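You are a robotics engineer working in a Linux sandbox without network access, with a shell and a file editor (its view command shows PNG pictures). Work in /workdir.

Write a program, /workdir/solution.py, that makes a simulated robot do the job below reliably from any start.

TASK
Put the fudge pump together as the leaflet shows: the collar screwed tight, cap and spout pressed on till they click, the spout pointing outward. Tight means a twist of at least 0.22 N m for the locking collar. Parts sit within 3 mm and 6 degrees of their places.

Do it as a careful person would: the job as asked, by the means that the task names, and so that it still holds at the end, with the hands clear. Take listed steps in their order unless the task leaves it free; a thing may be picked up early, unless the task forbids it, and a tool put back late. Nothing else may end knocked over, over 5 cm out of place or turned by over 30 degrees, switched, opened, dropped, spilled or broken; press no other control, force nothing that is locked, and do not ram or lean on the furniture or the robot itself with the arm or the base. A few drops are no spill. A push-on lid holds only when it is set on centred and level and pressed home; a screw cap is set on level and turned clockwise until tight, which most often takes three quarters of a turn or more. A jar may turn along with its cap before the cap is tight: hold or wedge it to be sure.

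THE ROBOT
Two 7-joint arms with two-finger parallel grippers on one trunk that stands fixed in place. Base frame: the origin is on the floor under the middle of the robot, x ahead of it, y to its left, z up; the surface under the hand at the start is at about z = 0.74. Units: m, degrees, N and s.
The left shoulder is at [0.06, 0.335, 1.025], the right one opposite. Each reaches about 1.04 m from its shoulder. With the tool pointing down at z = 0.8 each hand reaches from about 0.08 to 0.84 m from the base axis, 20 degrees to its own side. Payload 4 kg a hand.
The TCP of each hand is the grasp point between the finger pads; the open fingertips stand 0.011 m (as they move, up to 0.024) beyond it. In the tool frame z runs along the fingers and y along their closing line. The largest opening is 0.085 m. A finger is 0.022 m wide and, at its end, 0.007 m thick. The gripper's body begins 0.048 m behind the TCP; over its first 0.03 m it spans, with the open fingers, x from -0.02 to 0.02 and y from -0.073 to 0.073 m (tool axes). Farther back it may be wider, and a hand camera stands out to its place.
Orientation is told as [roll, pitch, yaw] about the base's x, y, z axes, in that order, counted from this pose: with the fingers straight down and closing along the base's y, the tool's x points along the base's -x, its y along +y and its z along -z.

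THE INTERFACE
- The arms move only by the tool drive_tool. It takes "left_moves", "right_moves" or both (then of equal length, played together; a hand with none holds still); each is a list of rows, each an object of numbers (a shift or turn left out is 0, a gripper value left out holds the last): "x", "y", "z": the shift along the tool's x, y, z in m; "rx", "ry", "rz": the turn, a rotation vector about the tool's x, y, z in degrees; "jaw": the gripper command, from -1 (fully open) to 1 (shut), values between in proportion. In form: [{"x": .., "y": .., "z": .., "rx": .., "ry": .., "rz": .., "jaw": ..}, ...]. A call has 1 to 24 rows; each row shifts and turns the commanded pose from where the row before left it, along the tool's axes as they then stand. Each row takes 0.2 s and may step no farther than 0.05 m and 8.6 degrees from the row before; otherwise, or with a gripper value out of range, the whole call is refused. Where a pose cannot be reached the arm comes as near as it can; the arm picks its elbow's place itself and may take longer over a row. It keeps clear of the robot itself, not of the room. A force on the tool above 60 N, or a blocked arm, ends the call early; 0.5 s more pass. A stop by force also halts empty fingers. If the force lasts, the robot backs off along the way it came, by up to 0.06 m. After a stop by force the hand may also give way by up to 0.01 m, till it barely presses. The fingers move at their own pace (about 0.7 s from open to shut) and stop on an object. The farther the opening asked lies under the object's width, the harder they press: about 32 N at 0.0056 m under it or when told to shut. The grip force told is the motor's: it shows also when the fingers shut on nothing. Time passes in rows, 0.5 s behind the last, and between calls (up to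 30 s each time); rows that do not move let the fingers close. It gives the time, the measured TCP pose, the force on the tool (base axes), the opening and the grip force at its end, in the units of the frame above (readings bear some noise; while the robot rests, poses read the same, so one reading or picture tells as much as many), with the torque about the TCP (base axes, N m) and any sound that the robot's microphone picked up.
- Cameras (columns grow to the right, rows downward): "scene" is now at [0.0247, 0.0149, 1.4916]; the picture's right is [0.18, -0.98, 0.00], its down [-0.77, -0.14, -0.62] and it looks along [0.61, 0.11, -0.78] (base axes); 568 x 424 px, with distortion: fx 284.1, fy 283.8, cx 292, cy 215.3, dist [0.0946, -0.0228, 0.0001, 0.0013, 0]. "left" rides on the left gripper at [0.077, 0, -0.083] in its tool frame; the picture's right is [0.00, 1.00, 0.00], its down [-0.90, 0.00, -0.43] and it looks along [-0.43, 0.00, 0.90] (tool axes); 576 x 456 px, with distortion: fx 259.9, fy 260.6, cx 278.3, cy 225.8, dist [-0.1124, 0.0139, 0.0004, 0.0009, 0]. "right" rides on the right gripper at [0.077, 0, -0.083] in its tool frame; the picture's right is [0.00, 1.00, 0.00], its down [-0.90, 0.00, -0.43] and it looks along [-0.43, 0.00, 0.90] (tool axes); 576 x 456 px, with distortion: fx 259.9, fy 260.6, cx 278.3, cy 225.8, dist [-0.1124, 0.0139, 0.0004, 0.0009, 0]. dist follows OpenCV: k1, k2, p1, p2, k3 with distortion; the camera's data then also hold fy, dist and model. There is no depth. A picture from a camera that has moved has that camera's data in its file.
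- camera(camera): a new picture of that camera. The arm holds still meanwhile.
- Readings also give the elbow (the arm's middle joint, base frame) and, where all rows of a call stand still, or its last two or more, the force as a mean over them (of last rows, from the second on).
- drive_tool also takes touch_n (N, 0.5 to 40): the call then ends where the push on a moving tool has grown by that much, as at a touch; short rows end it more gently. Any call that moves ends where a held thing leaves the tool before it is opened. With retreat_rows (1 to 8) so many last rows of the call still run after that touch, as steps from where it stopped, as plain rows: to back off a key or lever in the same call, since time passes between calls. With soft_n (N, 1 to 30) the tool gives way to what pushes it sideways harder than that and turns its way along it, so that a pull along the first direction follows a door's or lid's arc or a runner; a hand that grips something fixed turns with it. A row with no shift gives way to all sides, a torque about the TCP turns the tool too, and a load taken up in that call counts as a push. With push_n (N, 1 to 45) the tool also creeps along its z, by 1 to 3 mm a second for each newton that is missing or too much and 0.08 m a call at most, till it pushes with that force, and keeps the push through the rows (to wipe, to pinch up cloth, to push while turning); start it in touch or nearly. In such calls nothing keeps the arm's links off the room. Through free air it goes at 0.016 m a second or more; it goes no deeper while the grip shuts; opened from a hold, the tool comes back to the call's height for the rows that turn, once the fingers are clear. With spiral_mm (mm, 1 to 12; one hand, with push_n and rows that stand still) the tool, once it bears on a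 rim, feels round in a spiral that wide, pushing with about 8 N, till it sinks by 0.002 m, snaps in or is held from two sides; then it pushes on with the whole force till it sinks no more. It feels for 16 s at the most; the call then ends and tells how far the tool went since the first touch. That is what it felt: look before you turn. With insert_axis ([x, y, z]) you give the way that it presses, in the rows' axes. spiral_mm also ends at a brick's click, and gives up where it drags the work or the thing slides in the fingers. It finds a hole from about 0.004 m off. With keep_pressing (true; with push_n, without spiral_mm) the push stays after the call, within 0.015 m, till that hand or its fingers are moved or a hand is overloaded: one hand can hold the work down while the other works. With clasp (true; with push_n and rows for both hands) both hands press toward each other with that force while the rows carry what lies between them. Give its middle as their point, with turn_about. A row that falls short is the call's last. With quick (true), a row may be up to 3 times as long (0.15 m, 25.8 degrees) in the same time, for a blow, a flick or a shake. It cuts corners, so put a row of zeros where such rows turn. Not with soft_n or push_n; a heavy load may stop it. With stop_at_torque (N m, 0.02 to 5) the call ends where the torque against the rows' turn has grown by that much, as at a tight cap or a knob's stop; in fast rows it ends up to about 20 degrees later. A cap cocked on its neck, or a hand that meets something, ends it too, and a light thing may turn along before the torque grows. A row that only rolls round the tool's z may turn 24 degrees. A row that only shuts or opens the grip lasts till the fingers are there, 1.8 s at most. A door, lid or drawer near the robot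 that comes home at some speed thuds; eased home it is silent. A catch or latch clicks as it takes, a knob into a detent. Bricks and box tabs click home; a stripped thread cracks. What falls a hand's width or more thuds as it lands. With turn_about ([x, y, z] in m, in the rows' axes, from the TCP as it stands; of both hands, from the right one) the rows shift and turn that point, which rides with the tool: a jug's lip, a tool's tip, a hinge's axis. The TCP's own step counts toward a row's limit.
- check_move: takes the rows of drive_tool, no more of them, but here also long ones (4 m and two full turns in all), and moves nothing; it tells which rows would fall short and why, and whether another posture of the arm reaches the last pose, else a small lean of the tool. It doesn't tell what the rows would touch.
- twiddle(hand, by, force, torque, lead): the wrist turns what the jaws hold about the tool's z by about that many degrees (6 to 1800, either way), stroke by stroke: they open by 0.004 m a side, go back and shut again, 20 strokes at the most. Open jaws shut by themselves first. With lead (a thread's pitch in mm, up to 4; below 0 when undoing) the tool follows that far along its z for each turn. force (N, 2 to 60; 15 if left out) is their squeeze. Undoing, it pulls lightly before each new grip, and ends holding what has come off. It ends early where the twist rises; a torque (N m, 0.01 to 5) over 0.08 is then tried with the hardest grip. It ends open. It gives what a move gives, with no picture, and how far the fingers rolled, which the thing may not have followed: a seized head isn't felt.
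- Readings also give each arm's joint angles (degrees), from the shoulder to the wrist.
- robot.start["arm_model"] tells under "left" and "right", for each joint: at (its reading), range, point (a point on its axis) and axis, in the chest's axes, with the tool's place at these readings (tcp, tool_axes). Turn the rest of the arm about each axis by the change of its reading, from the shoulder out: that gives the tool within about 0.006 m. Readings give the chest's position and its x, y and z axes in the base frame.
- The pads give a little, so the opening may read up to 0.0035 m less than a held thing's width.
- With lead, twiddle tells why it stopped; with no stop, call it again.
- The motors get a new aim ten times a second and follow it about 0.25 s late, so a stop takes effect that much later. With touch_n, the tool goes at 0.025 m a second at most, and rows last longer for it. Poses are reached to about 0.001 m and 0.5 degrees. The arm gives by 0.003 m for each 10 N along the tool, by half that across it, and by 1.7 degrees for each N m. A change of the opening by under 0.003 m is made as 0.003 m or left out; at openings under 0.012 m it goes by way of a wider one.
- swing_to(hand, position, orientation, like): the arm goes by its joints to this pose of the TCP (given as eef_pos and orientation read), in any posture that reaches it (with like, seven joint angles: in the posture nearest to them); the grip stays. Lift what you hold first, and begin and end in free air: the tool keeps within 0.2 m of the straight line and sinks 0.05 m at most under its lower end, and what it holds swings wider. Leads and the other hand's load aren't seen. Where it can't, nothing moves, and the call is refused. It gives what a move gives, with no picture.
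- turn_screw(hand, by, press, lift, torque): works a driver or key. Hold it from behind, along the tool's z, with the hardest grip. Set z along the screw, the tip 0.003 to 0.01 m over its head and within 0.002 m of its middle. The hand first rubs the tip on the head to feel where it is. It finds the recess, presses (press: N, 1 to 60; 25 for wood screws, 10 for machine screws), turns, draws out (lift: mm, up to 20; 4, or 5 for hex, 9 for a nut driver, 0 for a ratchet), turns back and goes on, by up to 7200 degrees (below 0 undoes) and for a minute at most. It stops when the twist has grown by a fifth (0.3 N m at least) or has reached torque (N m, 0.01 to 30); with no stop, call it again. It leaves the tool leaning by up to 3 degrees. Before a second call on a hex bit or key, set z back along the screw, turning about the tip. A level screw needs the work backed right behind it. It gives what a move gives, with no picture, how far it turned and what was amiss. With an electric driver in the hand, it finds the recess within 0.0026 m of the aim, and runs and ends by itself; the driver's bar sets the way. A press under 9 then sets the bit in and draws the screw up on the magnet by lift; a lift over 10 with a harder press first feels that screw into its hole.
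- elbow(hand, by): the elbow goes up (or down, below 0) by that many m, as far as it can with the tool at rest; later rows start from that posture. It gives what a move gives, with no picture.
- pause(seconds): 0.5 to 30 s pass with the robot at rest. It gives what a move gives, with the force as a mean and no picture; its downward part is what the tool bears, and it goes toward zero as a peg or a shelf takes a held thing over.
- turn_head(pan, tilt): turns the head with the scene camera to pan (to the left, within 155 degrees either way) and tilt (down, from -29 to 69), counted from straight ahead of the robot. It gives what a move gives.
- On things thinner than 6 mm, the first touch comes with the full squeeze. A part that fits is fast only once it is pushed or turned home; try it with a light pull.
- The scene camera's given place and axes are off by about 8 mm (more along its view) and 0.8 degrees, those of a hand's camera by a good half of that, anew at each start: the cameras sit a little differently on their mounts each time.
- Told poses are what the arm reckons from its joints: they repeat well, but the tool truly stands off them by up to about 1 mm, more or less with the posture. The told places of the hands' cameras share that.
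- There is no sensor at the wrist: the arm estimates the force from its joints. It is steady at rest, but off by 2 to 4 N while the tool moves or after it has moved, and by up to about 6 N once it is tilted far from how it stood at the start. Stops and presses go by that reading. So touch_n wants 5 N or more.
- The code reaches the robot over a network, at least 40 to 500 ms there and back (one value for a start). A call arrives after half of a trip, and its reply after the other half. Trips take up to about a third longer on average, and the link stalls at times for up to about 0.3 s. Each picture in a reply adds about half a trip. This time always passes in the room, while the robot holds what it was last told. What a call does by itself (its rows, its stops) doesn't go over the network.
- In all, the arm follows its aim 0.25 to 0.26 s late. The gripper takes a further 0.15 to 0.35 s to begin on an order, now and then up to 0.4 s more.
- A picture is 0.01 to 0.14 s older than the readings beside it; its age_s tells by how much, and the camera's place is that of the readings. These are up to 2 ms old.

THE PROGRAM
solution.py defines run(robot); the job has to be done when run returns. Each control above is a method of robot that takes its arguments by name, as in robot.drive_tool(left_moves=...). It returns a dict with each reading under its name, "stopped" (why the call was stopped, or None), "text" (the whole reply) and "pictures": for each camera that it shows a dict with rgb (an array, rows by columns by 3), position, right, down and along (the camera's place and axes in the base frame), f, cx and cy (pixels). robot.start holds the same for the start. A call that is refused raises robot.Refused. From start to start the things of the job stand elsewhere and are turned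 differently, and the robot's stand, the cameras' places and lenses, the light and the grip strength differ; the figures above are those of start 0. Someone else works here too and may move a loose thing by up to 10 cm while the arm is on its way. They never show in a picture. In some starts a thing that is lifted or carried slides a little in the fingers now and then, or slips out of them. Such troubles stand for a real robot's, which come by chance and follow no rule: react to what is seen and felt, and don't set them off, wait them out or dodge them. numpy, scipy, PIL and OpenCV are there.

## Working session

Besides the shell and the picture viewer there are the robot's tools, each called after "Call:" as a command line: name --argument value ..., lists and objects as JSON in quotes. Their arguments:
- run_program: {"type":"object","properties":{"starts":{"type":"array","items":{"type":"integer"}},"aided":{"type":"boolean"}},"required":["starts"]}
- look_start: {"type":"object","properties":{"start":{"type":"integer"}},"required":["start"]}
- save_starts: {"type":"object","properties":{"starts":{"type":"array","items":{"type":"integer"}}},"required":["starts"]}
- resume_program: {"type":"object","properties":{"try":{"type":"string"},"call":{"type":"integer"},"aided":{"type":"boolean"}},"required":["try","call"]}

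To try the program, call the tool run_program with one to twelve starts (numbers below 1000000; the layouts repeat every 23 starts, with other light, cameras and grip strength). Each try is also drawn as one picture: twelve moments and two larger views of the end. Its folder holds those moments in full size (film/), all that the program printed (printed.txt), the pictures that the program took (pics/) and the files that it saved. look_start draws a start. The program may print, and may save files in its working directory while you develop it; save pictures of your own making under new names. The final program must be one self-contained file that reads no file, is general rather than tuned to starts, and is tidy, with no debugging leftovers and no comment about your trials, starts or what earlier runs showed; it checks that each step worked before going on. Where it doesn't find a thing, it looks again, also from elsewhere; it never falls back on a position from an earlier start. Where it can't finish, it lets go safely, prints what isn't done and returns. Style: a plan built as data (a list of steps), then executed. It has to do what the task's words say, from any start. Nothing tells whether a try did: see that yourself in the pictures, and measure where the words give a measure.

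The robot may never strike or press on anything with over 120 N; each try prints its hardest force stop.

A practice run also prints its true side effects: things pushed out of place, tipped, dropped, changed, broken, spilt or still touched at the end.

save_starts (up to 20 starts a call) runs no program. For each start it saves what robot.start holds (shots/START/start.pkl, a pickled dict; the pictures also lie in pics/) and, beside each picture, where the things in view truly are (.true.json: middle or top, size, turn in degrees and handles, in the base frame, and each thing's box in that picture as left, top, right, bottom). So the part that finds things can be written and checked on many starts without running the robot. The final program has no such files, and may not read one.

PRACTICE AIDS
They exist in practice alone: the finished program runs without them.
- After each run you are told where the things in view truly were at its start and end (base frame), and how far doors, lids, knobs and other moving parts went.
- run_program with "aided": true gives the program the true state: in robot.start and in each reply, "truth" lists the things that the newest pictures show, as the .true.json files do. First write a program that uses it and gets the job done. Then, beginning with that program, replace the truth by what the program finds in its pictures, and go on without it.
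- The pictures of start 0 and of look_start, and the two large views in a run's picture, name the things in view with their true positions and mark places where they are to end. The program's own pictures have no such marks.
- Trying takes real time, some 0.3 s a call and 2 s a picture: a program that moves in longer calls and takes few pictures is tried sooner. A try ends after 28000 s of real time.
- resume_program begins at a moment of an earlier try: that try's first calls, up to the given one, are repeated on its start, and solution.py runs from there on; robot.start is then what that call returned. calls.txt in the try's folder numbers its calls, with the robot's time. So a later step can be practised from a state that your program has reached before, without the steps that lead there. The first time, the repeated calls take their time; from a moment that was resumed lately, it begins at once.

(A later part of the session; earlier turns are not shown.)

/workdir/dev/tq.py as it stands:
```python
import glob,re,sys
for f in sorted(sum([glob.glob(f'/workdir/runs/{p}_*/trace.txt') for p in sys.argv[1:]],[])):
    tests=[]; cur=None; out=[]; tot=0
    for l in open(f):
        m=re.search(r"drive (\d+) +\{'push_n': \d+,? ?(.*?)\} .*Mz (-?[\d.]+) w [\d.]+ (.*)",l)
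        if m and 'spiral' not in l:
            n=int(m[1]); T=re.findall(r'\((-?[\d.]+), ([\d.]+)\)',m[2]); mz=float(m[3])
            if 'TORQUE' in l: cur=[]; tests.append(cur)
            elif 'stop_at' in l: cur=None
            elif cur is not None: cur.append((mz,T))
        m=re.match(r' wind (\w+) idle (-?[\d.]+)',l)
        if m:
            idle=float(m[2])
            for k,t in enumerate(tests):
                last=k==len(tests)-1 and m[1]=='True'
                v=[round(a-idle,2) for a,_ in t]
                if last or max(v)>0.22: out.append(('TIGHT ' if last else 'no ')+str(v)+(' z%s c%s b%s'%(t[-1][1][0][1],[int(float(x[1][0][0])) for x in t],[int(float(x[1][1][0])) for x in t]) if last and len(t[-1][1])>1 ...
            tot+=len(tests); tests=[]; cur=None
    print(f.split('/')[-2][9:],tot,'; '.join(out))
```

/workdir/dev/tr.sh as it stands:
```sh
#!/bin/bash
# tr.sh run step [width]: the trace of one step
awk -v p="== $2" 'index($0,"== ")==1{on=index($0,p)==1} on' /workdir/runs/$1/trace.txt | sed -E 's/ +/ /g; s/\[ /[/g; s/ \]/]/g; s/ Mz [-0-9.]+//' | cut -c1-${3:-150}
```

```bash
cd /workdir; sed 's/if last or max(v)>0.22/if not last/' dev/tq.py > /tmp/tq.py; python /tmp/tq.py 020 021 024 028 | awk 'NF>2'; awk '/^== screw/{on=1} /^== put the first ring/{on=0} on' runs/028_start1030/trace.txt | sed -E 's/ +/ /g; s/\[ /[/g; s/ \]/]/g' | sed -E "s/'push_n': 30, //; s/'stop_at_torque'/sat/" | tail -32 | head -16| cut -c1-175
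```

```text
27 2 no [-0.05, 0.07, 0.03, 0.03]
30 2 no [0.03, 0.09, 0.03, 0.02]
35 2 no [0.06, 0.11, 0.11, 0.1]
44 3 no [0.01, -0.12, 0.0, 0.07]; no [0.01, -0.03, 0.05, 0.12]
48 4 no [0.02, 0.03, -0.07, -0.03]; no [0.03, 0.04, 0.03, 0.06]; no [0.1, 0.14, 0.15, 0.13]
49 2 no [0.09, 0.19, 0.09, 0.16]
52 2 no [0.04, 0.0, 0.09, -0.01]
54 4 no [-0.07, 0.2, 0.12, 0.11]; no [0.18, 0.03, 0.2, 0.11]; no [-0.01, 0.04, 0.1, 0.12]
57 4 no [0.12, -0.01, 0.0, -0.05]; no [-0.01, -0.11, 0.07, 0.04]; no [0.09, 0.01, 0.13, 0.05]
1004 2 no [0.06, 0.03, 0.1, 0.12]
1030 2 no [0.0, -0.05, -0.09, 0.0]
1051 6 no [0.05, 0.08, 0.18, 0.05]; no [0.09, 0.24, 0.2, 0.15]; no [-0.02, -0.01, 0.03, -0.01]; no [0.22, 0.17, 0.14, 0.12]
 726 t1202 r drive 1 [653.2 -41.6 885.3] F [2.8 0. 9.4] Mz 0.15 w 40.0 
 728 t1204 r drive 1 [653.1 -41.7 885.3] F [4.1 0.6 4.2] Mz 0.14 w 40.0 
 730 t1206 r drive 1 [653.1 -41.7 885.3] F [5. 0.8 1.7] Mz 0.12 w 40.0 
 above 0.0 
 732 t1209 r drive 1 jaw [653.1 -41.7 885.2] F [-1.2 -1.4 2.] Mz 0.15 w 63.2 
 735 picture
 736 t1217 r drive 21 [647.8 -41.1 886.8] F [-0.5 -1.4 2.9] Mz 0.17 w 63.2 
 738 t1219 r drive 1 [651.3 -40.8 887.3] F [0. -2.3 1.6] Mz 0.18 w 63.2 
 740 t1223 r drive 1 jaw [652.2 -40.6 887.8] F [2. -1.3 0.9] Mz 0.26 w 40.0 
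 742 t1226 r drive 5 {'T': [(73.0, 0.861), (-85.0, 0.798)]} [651.9 -40.3 885.6] F [-6. -5.3 27.5] Mz 0.17 w 40.0 
 743 t1227 r drive 24 {sat: 0.28, 'T': [(65.0, 0.861), (-85.0, 0.798)]} [652.5 -41.3 885.6] F [-4. -2. 3.4] Mz -0.20 w 40.0 stopped in row 4 (right): TORQUE 
 744 t1229 r drive 5 {'T': [(66.0, 0.861), (-85.0, 0.798)]} [652.5 -41.3 885.6] F [-9. -6.4 28.] Mz -0.06 w 40.0 
 745 t1230 r drive 1 {'T': [(63.0, 0.861), (-85.0, 0.798)]} [652.6 -41.4 885.5] F [-8.5 -7.2 29.3] Mz 0.58 w 40.0 
 746 t1230 r drive 1 {'T': [(62.0, 0.861), (-85.0, 0.798)]} [652.4 -42. 885.3] F [-7.7 -7.9 27.4] Mz 0.39 w 39.7 
 747 t1232 r drive 1 {'T': [(61.0, 0.861), (-85.0, 0.798)]} [652.2 -42.4 885.6] F [-11.5 -9.7 29.9] Mz 0.41 w 39.2 
 wind True idle 0.16 
```

```bash
cd /workdir; dev/tr.sh 028_start1031 "press the spout" 160 | grep -v -E "picture|swing \[[^a-z]*w [0-9.]+ \[|'touch_n': 10" | grep -v -E "swing .* w [0-9.]+ \[" | head -120
```

```text
== press the spout on, pointing outward 954
 searched spout 3v 0.04 score 0.34 err [1.1 1.3 1.4] tilt 98.0/101 yaw 0.0 0.4s
 searched spout 3v 0.28 score 0.35 err [52.3 94.7 26.4] tilt 2.4/101 yaw -136.0 1.0s
 refit spout err [50.9 94.2 26.1] tilt 2.4/101 yaw -132.7 
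 searched spout 3v 0.04 score 0.19 err [53.2 101.1 16.3] tilt 18.3/101 yaw -147.4 0.4s
 searched spout 3v 0.28 score 0.37 err [1. 0. -0.1] tilt 103.0/101 yaw 0.4 1.2s
 refit spout err [0.6 0.1 -0.3] tilt 102.1/101 yaw 0.4 
 searched spout 3v 0.04 score 0.34 err [1.6 1.2 1.4] tilt 98.0/101 yaw 0.6 0.4s
 searched spout 3v 0.28 score 0.35 err [52.6 94.5 24.8] tilt 2.4/101 yaw -136.3 1.0s
 refit spout err [50.8 94. 25.1] tilt 2.2/101 yaw -132.4 
 searched spout 3v 0.04 score 0.17 err [28.2 70.4 6.9] tilt 99.6/101 yaw 45.8 0.4s
 searched spout 3v 0.28 score 0.38 err [1.1 0.1 -0.2] tilt 102.5/101 yaw 0.3 1.2s
 refit spout err [0.8 -0. -0.1] tilt 102.2/101 yaw 0.3 
 SETBACK the spout is not to be seen
 searched spout 3v 0.04 score 0.37 err [22.9 18.2 24.] tilt 0.0/101 yaw -86.4 0.5s
 searched spout 3v 0.28 score 0.37 err [22.9 18.3 24.] tilt 0.0/101 yaw -86.6 1.2s
 refit spout err [23.1 17.8 24.] tilt 0.0/101 yaw -85.9 
 picking spout aside=False right cost 4.0 swivel 0 w 28.8 lean 45 bearing 48 4.5s
 1024 t1504 r drive 1 jaw [688.2 -431.3 1009.5] F [-2.8 -0.3 -1.5] w 40.3 
 gone spout 
 SETBACK something has been moved
 1038 t1530 r drive 1 jaw [696.8 -358.1 894.7] F [-2.6 0.6 1.1] w 85.1 
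 searched spout 3v 0.04 score 0.37 err [1.8 1.3 1.7] tilt 103.0/101 yaw -1.6 0.4s
 searched spout 3v 0.28 score 0.37 err [1.8 1.3 1.7] tilt 103.0/101 yaw -1.6 1.1s
 refit spout err [0.8 0.3 0.5] tilt 100.9/101 yaw 0.4 
 picking spout aside=False right cost 1.4 swivel 0 w 28.8 lean 82 bearing 133 2.0s
 1052 t1554 r drive 1 jaw [693.7 -428.2 1010.2] F [-2.6 -0.4 -0.3] w 41.3 
 refit spout err [0.6 -0. 1.1] tilt 99.0/101 yaw 1.1 
 1063 t1572 r drive 5 {'touch_n': 8} [697.8 -354.9 767.9] F [-2.1 0.4 1.7] w 41.3 
 1065 t1574 r drive 1 jaw [697.7 -355. 767.7] F [-2. 0.5 1.8] w 28.7 
 1067 t1577 r drive 3 [697.7 -354.5 797.4] F [-1.1 0.1 -0.3] w 28.7 
 1070 t1582 r swing [674.7 -315.4 977.4] F [-2.4 0.1 -2.] w 0.0 stopped (right): the held thing left the tool thud [2 41 -3 60 7 74 125]
 SETBACK the arm was stopped on its way
 1075 t1593 r drive 1 jaw [668.5 -391.5 894.9] F [-2. 0.2 -0.6] w 85.1 
 searched spout 3v 0.04 score 0.00 None 0.0s
 searched spout 3v 0.28 score 0.40 err [0.9 0.9 0.2] tilt 101.6/106 yaw -2.4 1.0s
 refit spout err [1.2 0.4 1.1] tilt 99.9/106 yaw -1.8 
 searched spout 3v 0.04 score 0.40 err [3.5 0.7 -2.7] tilt 97.2/106 yaw 0.1 0.4s
 searched spout 3v 0.28 score 0.40 err [3.3 0.7 -2.3] tilt 97.2/106 yaw -0.1 1.3s
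 refit spout err [2.1 0.4 -0.5] tilt 98.9/106 yaw -0.7 
 picking spout aside=False right cost 6.4 swivel 0 w 28.8 lean 90 bearing 10 2.1s
 1106 t1643 r drive 1 jaw [676.8 -159.5 1009.9] F [-3.5 0.3 -1.1] w 41.3 
 SETBACK that place is out of reach
 1112 t1650 r drive 1 jaw [676.9 -160. 894.2] F [-2. -0.3 -0.8] w 84.8 
 searched spout 3v 0.04 score 0.38 err [2.5 0.2 -0.4] tilt 100.3/106 yaw 1.0 0.4s
 searched spout 3v 0.28 score 0.38 err [2.4 0.6 -0.7] tilt 101.5/106 yaw 1.1 1.3s
 refit spout err [2.1 -0. -0.7] tilt 100.2/106 yaw -0.1 
 picking spout aside=False NONE 2.3s
 picking spout aside=True right cost 4.2 swivel 0 w 11.9 lean 105 bearing -7 1.7s
 1125 t1670 r drive 1 jaw [597. -245. 957.9] F [-3.2 2.1 0.6] w 23.8 
 refit spout err [2.1 0.1 -0.8] tilt 100.3/106 yaw -0.1 
 1135 t1685 r drive 6 {'touch_n': 8} [768.3 -224.3 770.] F [-1.3 1.8 1.6] w 23.8 
 1137 t1687 r drive 1 jaw [768.1 -224.3 769.6] F [-1.3 1.7 1.8] w 11.9 
 1139 t1690 r drive 4 [767.5 -224.3 800.3] F [-1.5 1.4 -0.4] w 11.9 
 sight_load spout err [-0.8 0.2 -0.8] tilt 101.5/106 yaw -4.4 like 0.39 held [-37.7 0. 5.4] 106.4 
 1148 t1703 r drive 3 [468.9 -25.7 808.3] F [-3.2 1.6 0.8] w 11.9 
 1150 t1708 r drive 15 {'touch_n': 7} [469.1 -25.4 768.6] F [-4. -0.5 6.7] w 11.9 
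 1152 t1710 r drive 1 [469.2 -25.4 768.7] F [-3.6 -0.1 2.4] w 11.9 
 above 0.1 
 1154 t1712 r drive 1 jaw [469.2 -25.6 767.6] F [-3. 0.4 0.5] w 24.1 
 1156 t1714 r drive 5 [464.8 -22.8 812.7] F [-2.7 0.7 -0.3] w 24.1 
 1162 t1725 r drive 1 jaw [405.5 -45.6 895.] F [-3.2 -0.2 0.5] w 85.1 
 searched spout 3v 0.04 score 0.34 err [4.8 4.6 1.4] tilt 98.0/101 yaw 3.1 0.4s
 searched spout 3v 0.28 score 0.34 err [4.7 4.6 1.4] tilt 98.0/101 yaw 3.0 0.9s
 refit spout err [3.9 4.6 2.5] tilt 97.8/101 yaw 1.5 
 picking spout aside=False right cost 1.9 swivel 0 w 28.8 lean 82 bearing -26 1.5s
 1174 t1742 r drive 1 jaw [391. 33.9 929.8] F [-2.4 -2.1 -1.9] w 40.9 
 refit spout err [3.4 4.2 1.7] tilt 98.2/101 yaw 0.9 
 1189 t1760 r drive 5 {'touch_n': 8} [456.9 -13.3 766.5] F [-2.3 -1.7 2.] w 40.9 
 1191 t1762 r drive 1 jaw [457.1 -13.2 767.] F [-2.3 -1.8 2.1] w 28.7 
 1193 t1764 r drive 3 [457.6 -13.1 796.7] F [-1.3 -0.4 -0.5] w 28.7 
 SETBACK swing_to was refused: it found no way there; nothing moved
 sight_load spout err [0.2 -0.3 0.5] tilt 0.7/3 yaw -2.4 like 0.41 held [-18.2 0. 15.4] 82.4 
 1202 t1783 r drive 3 [658.2 -7.2 883.5] F [-6.4 -2.8 -1.5] w 28.7 
 sight_load spout err [-0.3 -0.9 -0.9] tilt 0.9/2 yaw -2.7 like 0.44 held [-18.5 0.1 15.] 83.3 
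 1206 t1787 r drive 1 [656.3 -6.6 878.] F [-6.8 -3.5 -1.5] w 28.7 
 1208 t1789 r drive 1 [657.4 -6.6 878.] F [-7.6 -4.1 -1.3] w 28.7 
 1210 t1790 r drive 1 [656.4 -7.2 877.9] F [-8. -4. -1.] w 28.7 
 1212 t1792 r drive 1 [657.4 -6.2 877.8] F [-7.5 -3.8 -1.] w 28.7 
 1214 t1795 r drive 6 {'touch_n': 7} [657.5 -6.4 864.6] F [-7. -3.6 4.9] w 28.7 
 above -1.1 
 above -1.1 
 1216 t1797 r drive 1 [657.6 -6.3 865.] F [-6.8 -2.9 1.8] w 28.7 
 1218 t1800 r drive 1 [657.1 -6.4 867.6] F [-7. -2.7 -1.7] w 28.7 
 above 2.4 
 1220 t1802 r drive 1 jaw [657.2 -6.4 867.5] F [-7.3 -3. -1.] w 40.9 
 1222 t1805 r drive 5 [670.7 -49. 872.] F [-6.3 -3.5 -1.3] w 40.9 
 1228 t1820 r drive 1 jaw [642.5 -80.9 894.6] F [-1.5 1.1 0.6] w 85.1 
 sight_seat spout score 0.29 dz 1.2 yaw 107.4 err [-0. 0.7 -0.7] tilt 0.0/0 yaw 0.3 
 1241 t1835 r drive 1 jaw [607.6 59.4 1009.7] F [-2.1 -0.2 -1.6] w 24.1 
 1248 t1846 r drive 1 jaw [663.3 0.7 915.1] F [-3.2 -5.5 1.7] w 15.2 
 SETBACK the fingers did not shut on the spout
 1251 t1850 r drive 1 jaw [663.1 1.1 915.2] F [-4.2 -0.3 1.] w 27.7 
 1253 t1852 r drive 5 [667.8 -13.3 955.2] F [-4. -2.7 -0.2] w 27.7 
 1259 t1861 r drive 1 jaw [572.9 40.4 894.5] F [-1.9 -1.5 1.2] w 85.1 
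 sight_seat spout score 0.38 dz 0.9 yaw 87.2 err [-0.3 1.1 -1.] tilt 0.0/0 yaw -0.5 
 sight_seat spout score 0.49 dz 1.4 yaw 84.4 err [-0.3 1. -0.6] tilt 0.0/0 yaw -0.3 
 1284 t1890 r drive 1 jaw [623.7 -92.5 957.6] F [-2.9 -0.2 -2.1] w 24.1 
 1293 t1904 r drive 1 jaw [688.7 2.3 914.8] F [-3.8 -0.5 -1.6] w 11.9 
 1295 t1908 r drive 13 [666.2 -26.3 915.7] F [-3.3 -3.4 -0.9] w 11.9 
 1297 t1911 r drive 1 jaw [667.1 -24.6 915.1] F [-2.2 -2. -1.4] w 23.8 
 1299 t1914 r drive 5 [649.5 -32.7 956.1] F [-2.4 -0.5 -0.7] w 23.8 
 1304 t1926 r drive 1 jaw [645.2 -80.9 929.4] F [-3.2 -1.3 0.4] w 85.1 
 sight_seat spout score 0.46 dz 0.8 yaw 21.7 err [-0.3 1.4 -1.5] tilt 0.0/0 yaw -0.1 
 1323 t1959 l drive 1 jaw [360. 469. 1019.8] F [-0.2 -0.3 1.6] w 24.4 
 1338 t1987 l drive 1 jaw [659.2 -0.6 915.8] F [-2.4 -1.4 1.2] w 11.9 
 1340 t1990 l drive 5 [656.3 -1.6 915.9] F [-2.7 -2.3 0.5] w 11.9 
 1342 t1995 l drive 23 {'touch_n': 30} [655.3 -2.2 913.1] F [-5.8 -0.4 2.8] w 11.9 stopped in row 20 (left): TOUCH snap 
 1344 t1998 l drive 1 jaw [655.1 -2. 913.] F [-0.7 0.4 0.1] w 24.1 
 1346 t2002 l drive 5 [658.6 -0.4 957.1] F [-0.6 0.7 0.] w 24.1 
 1353 t2013 l drive 1 jaw [576.8 -29.7 929.7] F [-0.4 0.4 0.7] w 85.1 
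 sight_seat spout score 0.41 dz -0.6 yaw 4.8 err [-0.5 -1. -0.6] tilt 0.0/0 yaw 0.5 
```

```bash
cd /workdir && wc -l src/* && cat src/00_geometry* src/10_shapes*
```

```text
  100 src/00_geometry.py
  230 src/10_shapes.py
  224 src/20_vision.py
  275 src/25_search.py
  234 src/30_arm.py
  193 src/40_planning.py
  422 src/50_job.py
   82 src/60_plan.py
 1760 total
"""Puts the fudge pump together as its leaflet shows.

The hand cameras find each part by matching the outline of a model against the edges in their pictures. The steps
are listed in PLAN, at the end of this file; each is checked by sight, feel or sound, and tried again if need be.
Poses are 4 x 4 matrices in the base frame. Lengths are in metres unless said otherwise, angles in degrees.
"""
from dataclasses import dataclass
from functools import cached_property
from itertools import product

import cv2
import numpy as np
from scipy.spatial.transform import Rotation

X, Y, Z = np.eye(3)
MM = 0.001
TABLE = 0.740
BOARD = 8 * MM
OPEN = 85 * MM


# ---------------------------------------------------------------- geometry

def turn(axis, angle):
    """Rotation matrices about unit axes, by angles in degrees."""
    vector = np.asarray(axis, float) * np.asarray(angle, float)[..., None]
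    return Rotation.from_rotvec(vector.reshape(-1, 3), degrees=True).as_matrix().reshape(vector.shape + (3,))


def frame(rotation=np.eye(3), place=(0, 0, 0)):
    """4 x 4 poses from rotations and places."""
    rotation, place = np.asarray(rotation, float), np.asarray(place, float)
    pose = np.zeros(np.broadcast_shapes(rotation.shape[:-2], place.shape[:-1]) + (4, 4))
    pose[..., :3, :3], pose[..., :3, 3], pose[..., 3, 3] = rotation, place, 1
    return pose


def shift(by):
    return frame(place=by)


def spin(angle):
    return frame(turn(Z, angle))


def inverse(pose):
    return np.linalg.inv(pose)


def carry(pose, points):
    """Points (n x 3) taken along by one pose or by a stack of poses."""
    return points @ np.swapaxes(pose[..., :3, :3], -1, -2) + pose[..., None, :3, 3]


def unit(vectors):
    return vectors / (np.linalg.norm(vectors, axis=-1, keepdims=True) + 1e-12)


def tilt(pose):
    """Angle between a pose's z and the vertical."""
    return np.degrees(np.arccos(np.clip(pose[..., 2, 2], -1, 1)))


def heading(vector):
    return np.degrees(np.arctan2(vector[..., 1], vector[..., 0]))


def wrapped(angle):
    return (angle + 180) % 360 - 180


def aligned(source, target):
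    """The least rotation that takes one unit vector to another."""
    axis = np.cross(source, target)
    size = np.linalg.norm(axis)
    return turn(axis / size if size > 1e-9 else X, np.degrees(np.arctan2(size, source @ target)))


def levelled(pose):
    return frame(aligned(pose[:3, 2], Z) @ pose[:3, :3], pose[:3, 3])


def nudged(pose, step, pivot):
    """Poses shifted by step[:3] and turned by the rotation vector step[3:] about their own point pivot."""
    rotation = turn(step[..., 3:], np.degrees(1)) @ pose[..., :3, :3]
    return frame(rotation, pose[..., :3, 3] + step[..., :3] + (pose[..., :3, :3] - rotation) @ pivot)


def leaning(bearing, lean):
    """Tool axes with the camera's side toward bearing and the fingers swung that way from straight down."""
    return turn(Z, bearing) @ turn(Y, -np.asarray(lean, float)) @ np.diag([1.0, -1, -1])


def spread(count):
    """Directions spread evenly over the sphere, from the top down."""
    k = np.arange(count) + 0.5
    z = 1 - 2 * k / count
    return np.c_[np.sqrt(1 - z * z) * np.cos(2.39996 * k), np.sqrt(1 - z * z) * np.sin(2.39996 * k), z]


# ---------------------------------------------------------------- what the things look like

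class Shape:
    """Solids and visible edges of a rigid thing in its own frame. The builders take millimetres.

    An edge sample is a point, a tangent and a radius: with a radius, the edge is the outline of a round
    surface about that point and tangent, and so moves with the viewpoint.
    """
    SIGHTS = spread(400)

    def __init__(self, colour="plain", spacing=3.0, sparkle=0.0):
        self.colour, self.spacing, self.sparkle = colour, spacing, sparkle
        self.edges = np.zeros((0, 7))
        self.solids = []
        self.sketches = {}

    def _samples(self, points, tangents, radius=0.0):
        tangents = np.broadcast_to(unit(np.asarray(tangents, float)), points.shape)
        for signed in {radius, -radius}:
            self.edges = np.r_[self.edges, np.c_[points * MM, tangents, np.full(len(points), signed * MM)]]
        return self

    def solid(self, kind, centre, half, rotation=np.eye(3)):
        self.solids.append((kind, frame(rotation, np.multiply(centre, MM)), np.multiply(half, MM)))
        return self

    def line(self, a, b, radius=0.0):
        a, b = np.asarray(a, float), np.asarray(b, float)
        count = max(1, round(np.linalg.norm(b - a) / self.spacing))
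        return self._samples(a + np.outer((np.arange(count) + 0.5) / count, b - a), b - a, radius)

    def rim(self, z, radius, x=0, y=0, wire=0.0):
        spokes = turn(Z, np.linspace(0, 360, max(16, round(6.3 * radius / self.spacing)), endpoint=False)) @ X
        return self._samples(spokes * radius + (x, y, z), np.cross(Z, spokes), wire)

    def drum(self, low, high, radius, x=0, y=0, rims=(0, 1)):
        for end in rims:
            self.rim((low, high)[end], radius, x, y)
        return self.pipe([(x, y, low), (x, y, high)], radius)

    def pipe(self, path, radius):
        path = np.asarray(path, float)
        for a, b in zip(path, path[1:]):
            self.solid("drum", (a + b) / 2, (radius, radius, np.linalg.norm(b - a) / 2), aligned(Z, unit(b - a)))
            self.line(a, b, radius)
        return self

    def halo(self, z, radius, count):
        return self._samples(np.tile(Z * z, (count, 1)), spread(2 * count)[:count], radius)

    def ball(self, radius, count=24):
        return self.halo(radius, radius, count).solid("ball", Z * radius, (radius,) * 3)

    def coil(self, height, radius, wire, turns):
        wound = np.linspace(0, turns, 24 * turns)
        rise = np.interp(wound, [0.75, turns - 0.75], [wire, height - wire])
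        path = turn(Z, 360 * wound) @ X * radius + np.outer(rise, Z)
        self._samples(path, np.gradient(path, axis=0))
        return self.solid("cage", Z * height / 2, (radius + wire, radius + wire, height / 2))

    def block(self, x, y, z):
        corners = [(x[0], y[0], z[1]), (x[1], y[0], z[1]), (x[1], y[1], z[1]), (x[0], y[1], z[1])]
        for a, b in zip(corners, corners[1:] + corners[:1]):
            self.line(a, b)
        return self.solid("block", np.mean([x, y, z], 1), np.ptp([x, y, z], axis=1) / 2)

    def plus(self, other, pose, edges=True):
        """A new shape of this and another; without its edges, the other only hides things."""
        both = Shape(self.colour, self.spacing, self.sparkle)
        moved = np.c_[carry(pose, other.edges[:, :3]), other.edges[:, 3:6] @ pose[:3, :3].T, other.edges[:, 6]]
        both.edges = np.r_[self.edges, moved] if edges else self.edges
        both.solids = self.solids + [(kind, pose @ place, half) for kind, place, half in other.solids]
        return both

    @cached_property
    def hulls(self):
        """Points that span each solid."""
        disc = np.r_[turn(Z, np.arange(0, 360, 22.5)) @ X, np.zeros((1, 3))]
        forms = {"block": np.array(list(product(np.linspace(-1, 1, 7), repeat=3))), "ball": spread(40)}
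        return [carry(place, forms.get(kind, np.r_[disc - Z, disc, disc + Z]) * half)
                for kind, place, half in self.solids]

    @cached_property
    def skin(self):
        return np.concatenate(self.hulls)

    def hides(self, points, eye):
        """Which points lie behind this shape's round solids for an eye."""
        hidden = np.zeros(len(points), bool)
        for kind, place, half in self.solids:
            if kind == "drum":
                start = (points - place[:3, 3]) @ place[:3, :3]
                way = (eye - points) @ place[:3, :3] + 1e-12
                radius, reach = half[0] - 0.4 * MM, half[2] - 0.2 * MM
                a, b = (way[:, :2] ** 2).sum(1), (start[:, :2] * way[:, :2]).sum(1)
                square = b * b - a * ((start[:, :2] ** 2).sum(1) - radius ** 2)
                root = np.sqrt(np.maximum(square, 0))
                ends = np.sort([(-reach - start[:, 2]) / way[:, 2], (reach - start[:, 2]) / way[:, 2]], axis=0)
                entry = np.maximum(np.maximum((-b - root) / a, ends[0]), 0)
                hidden |= (square > 0) & (entry < np.minimum((root - b) / a, ends[1]))
        return hidden

    def outline(self, eye):
        """Points and tangents of the edges that an eye sees; of a dark thing, only its silhouette."""
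        points, tangents, radius = self.edges[:, :3], self.edges[:, 3:6], self.edges[:, 6:]
        sight = eye - points
        across = sight - tangents * (sight * tangents).sum(1, keepdims=True)
        sine = np.minimum(np.abs(radius) / (np.linalg.norm(across, axis=1, keepdims=True) + 1e-9), 1)
        across = unit(across)
        points = points + np.abs(radius) * sine * across + radius * np.sqrt(1 - sine ** 2) * np.cross(tangents, across)
        seen = ~self.hides(points, eye) & (np.abs((unit(sight) * tangents).sum(1)) < 0.95)
        if self.colour == "dark":
            seen &= ~self.hides(points, 2 * points - eye)
        return points[seen], tangents[seen]

    def seen_from(self, pose, view):
        """A shape that has just the edges that a view shows of this one at a pose."""
        seen = Shape(self.colour)
        seen.edges = np.pad(np.hstack(self.outline((inverse(pose) @ view.pose)[:3, 3])), ((0, 0), (0, 1)))
        return seen

    def sketch(self, eyes, count):
        """For each eye, so many samples of the outline from the nearest stock viewpoint."""
        middle = self.edges[:, :3].mean(0)
        sights, which = np.unique(np.argmax((eyes - middle).astype("f") @ self.SIGHTS.T.astype("f"), 1),
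                                  return_inverse=True)
        for sight in sights:
            if (sight, count) not in self.sketches:
                samples = np.hstack(self.outline(middle + 0.25 * self.SIGHTS[sight]))
                samples = samples if len(samples) else self.edges[:, :6]
                self.sketches[sight, count] = samples[np.linspace(0, len(samples) - 1, count).astype(int)].astype("f")
        return np.array([self.sketches[sight, count] for sight in sights])[which]

    def distance(self, points):
        """Signed distance from points to the solids."""
        least = np.full(points.shape[:-1], np.inf)
        for kind, place, half in self.solids:
            local = np.abs((points - place[:3, 3]) @ place[:3, :3])
            if kind == "block":
                beyond = local - half
            elif kind == "ball":
                beyond = np.linalg.norm(local, axis=-1, keepdims=True) - half[0]
            else:
                beyond = np.stack([np.hypot(local[..., 0], local[..., 1]) - half[0], local[..., 2] - half[2]], -1)
            least = np.minimum(least, np.linalg.norm(np.maximum(beyond, 0), axis=-1) + np.minimum(beyond.max(-1), 0))
        return least


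def leaflet_shape():
    """A tent card: x runs from the middle of its front foot to the back."""
    sheet = Shape(spacing=10).block((0, 300), (-210, 210), (-2, 0)).line((99, -202, 0), (99, 202, 0))
    columns = ((-202, 8, 290), (-101, 99, 290), (-51, 8, 99), (0, 99, 290), (101, 8, 290), (202, 8, 290))
    for column, low, high in columns:
        sheet.line((low, column, 0), (high, column, 0))
    return Shape().plus(sheet, frame(turn(Y, -62))).solid("block", (167, 0, 132), (2, 210, 135), turn(Y, -11))


def board_shape(length, width, ribs, studs):
    board = Shape("teal", 8).block((-length / 2, length / 2), (-width / 2, width / 2), (0, 8))
    for x, y, height in ribs:
        board.block(x, y, (8, height))
    for x, y, radius, height in studs:
        board.drum(8, height, radius, x, y, rims=(1,))
    return board


BODY = (Shape(spacing=4).drum(0, 8, 58).drum(8, 96, 21.7, -12, rims=()).drum(96, 100, 27.4, -12)
        .drum(100, 116, 22.2, -12, rims=(1,)).rim(116, 17.4, -12).drum(8, 114, 10.5, 34, rims=(1,)).rim(114, 7.5, 34))
BALL = Shape(sparkle=2).ball(8, 10).halo(12, 4.4, 10).halo(12, 2, 10)    # with the lamps' glint in its upper half
SPRING = Shape(sparkle=0.5).coil(50, 15.7, 1.1, 7).rim(1.1, 15.7, wire=1.8).rim(48.9, 15.7, wire=1.8)
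PLUNGER = Shape().drum(0, 18, 16.9).drum(18, 116.5, 5.8, rims=(1,))
COVER = Shape(spacing=5).drum(0, 3, 70, rims=(1,)).rim(3, 22.6, -6.5).rim(3, 11, 39.5).drum(3, 19, 7.3, -54.5)
COLLAR = Shape().drum(0, 19.5, 26.6).drum(19.5, 34, 19.5, rims=(1,)).rim(34, 6.7)
RING = Shape("yellow").drum(0, 14, 13).rim(14, 6.5).rim(0, 6.5)
CAP = Shape("dark").drum(0, 17.5, 11.4, rims=(0,)).drum(17.5, 29, 18.7).solid("drum", (0, 0, 30), (10, 10, 3))
SPOUT = (Shape().drum(0, 21, 14.5).rim(0, 11.3).rim(11, 14.5)
         .pipe([(0, 0, 21), (0, 0, 52), (3.5, 0, 58.7), (10, 0, 62), (42, 0, 63.3), (50, 0, 59.5), (56, 0, 42)], 5.9))
SMALL_BOARD = board_shape(220, 160, [((78, 82), (34, 50), 64)],
                          [(-76, 38, 18, 13), (-8, 42, 4, 15), (46, 42, 9.5, 17), (-72, -48, 9, 14.5),
                           (-24, -48, 7.5, 14.5), (26, -49, 4, 15), (76, -49, 4, 15)])
LARGE_BOARD = board_shape(230, 170, [((-81, -3), (32, 40), 16), ((-81, -3), (-40, -32), 16)],
                          [(75, 43, 22, 22), (75, -43, 10, 20)])
LEAFLET = leaflet_shape()
ROD = Shape(spacing=2).drum(-30, -1.5, 5.8, rims=(1,))
FINISHED = Shape().drum(100, 119, 70, -5.5).drum(119, 138, 27, -12).drum(138, 209, 19, -12)
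BARREL, TUBE = -12, 34
NECK_TOP, TUBE_TOP, ROD_TOP = 116, 114, 190


def fingertip(opening):
    """How far the fingertips stand beyond the TCP."""
    return np.interp(opening, [0, 0.02, 0.04, 0.06, OPEN], [0.0241, 0.0242, 0.0225, 0.0189, 0.011])


def hand_pieces(opening):
    """Points on each convex piece of the gripper in the tool frame; the two pads come first."""
    y, tip = opening / 2 / MM, fingertip(opening) / MM
    bend = np.interp(opening, [0, OPEN], [0, 1])
    knee = np.array([54 + 9 * bend, -62 - 22 * bend])
    profiles = [(11, [(y, tip), (y + 7, tip), (y + 13, tip - 37), (y, tip - 37)]),
                (13.5, [(y + 1, tip - 37), (y + 15, tip - 33), (y + 32, tip - 49), (y + 24, tip - 59)]),
                (19.5, [(y + 1, tip - 41), (y + 14, tip - 41), (20, -79), (6, -73)]),
                (13.5, [(y + 19, tip - 48), (y + 32, tip - 49), knee + (8, 0), knee - (8, 4)]),
                (20, [(0, -48), (24, -48), (37, -78), (0, -78)])]
    pieces = []
    for half, corners in profiles:
        corners = np.array(corners, float)
        spacing = 8 if pieces else 6
        ring = np.concatenate([np.linspace(a, b, int(np.linalg.norm(b - a) / spacing) + 1, endpoint=False)
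                               for a, b in zip(corners, np.roll(corners, -1, 0))])
        side = np.array([(x, *point) for x in np.linspace(-half, half, 3 if pieces else 5) for point in ring]) * MM
        pieces += [side, side * (1, -1, 1)]
    return pieces


def hand_spheres(opening):
    """Spheres (centre and radius) that stand for the gripper, its camera and the wrist, with their safety margins."""
    fingers = [np.c_[piece, np.full(len(piece), MM if k < 2 else 2.5 * MM)]
               for k, piece in enumerate(hand_pieces(opening))]
    wrist = [(0, 0, -110, 42), (0, 0, -150, 47), (0, 0, -200, 50), (0, 0, -255, 52), (77, 12, -94, 24),
             (77, -12, -94, 24), (45, 0, -108, 26), (55, 0, -160, 30), (-48, 0, -112, 26)]
    return np.concatenate(fingers + [np.array(wrist) * MM])


def placed(poses, spheres):
    """Spheres taken along by a stack of poses."""
    centres = carry(poses, spheres[:, :3])
    return np.concatenate([centres, np.broadcast_to(spheres[:, 3:], centres.shape[:-1] + (1,))], -1)
```

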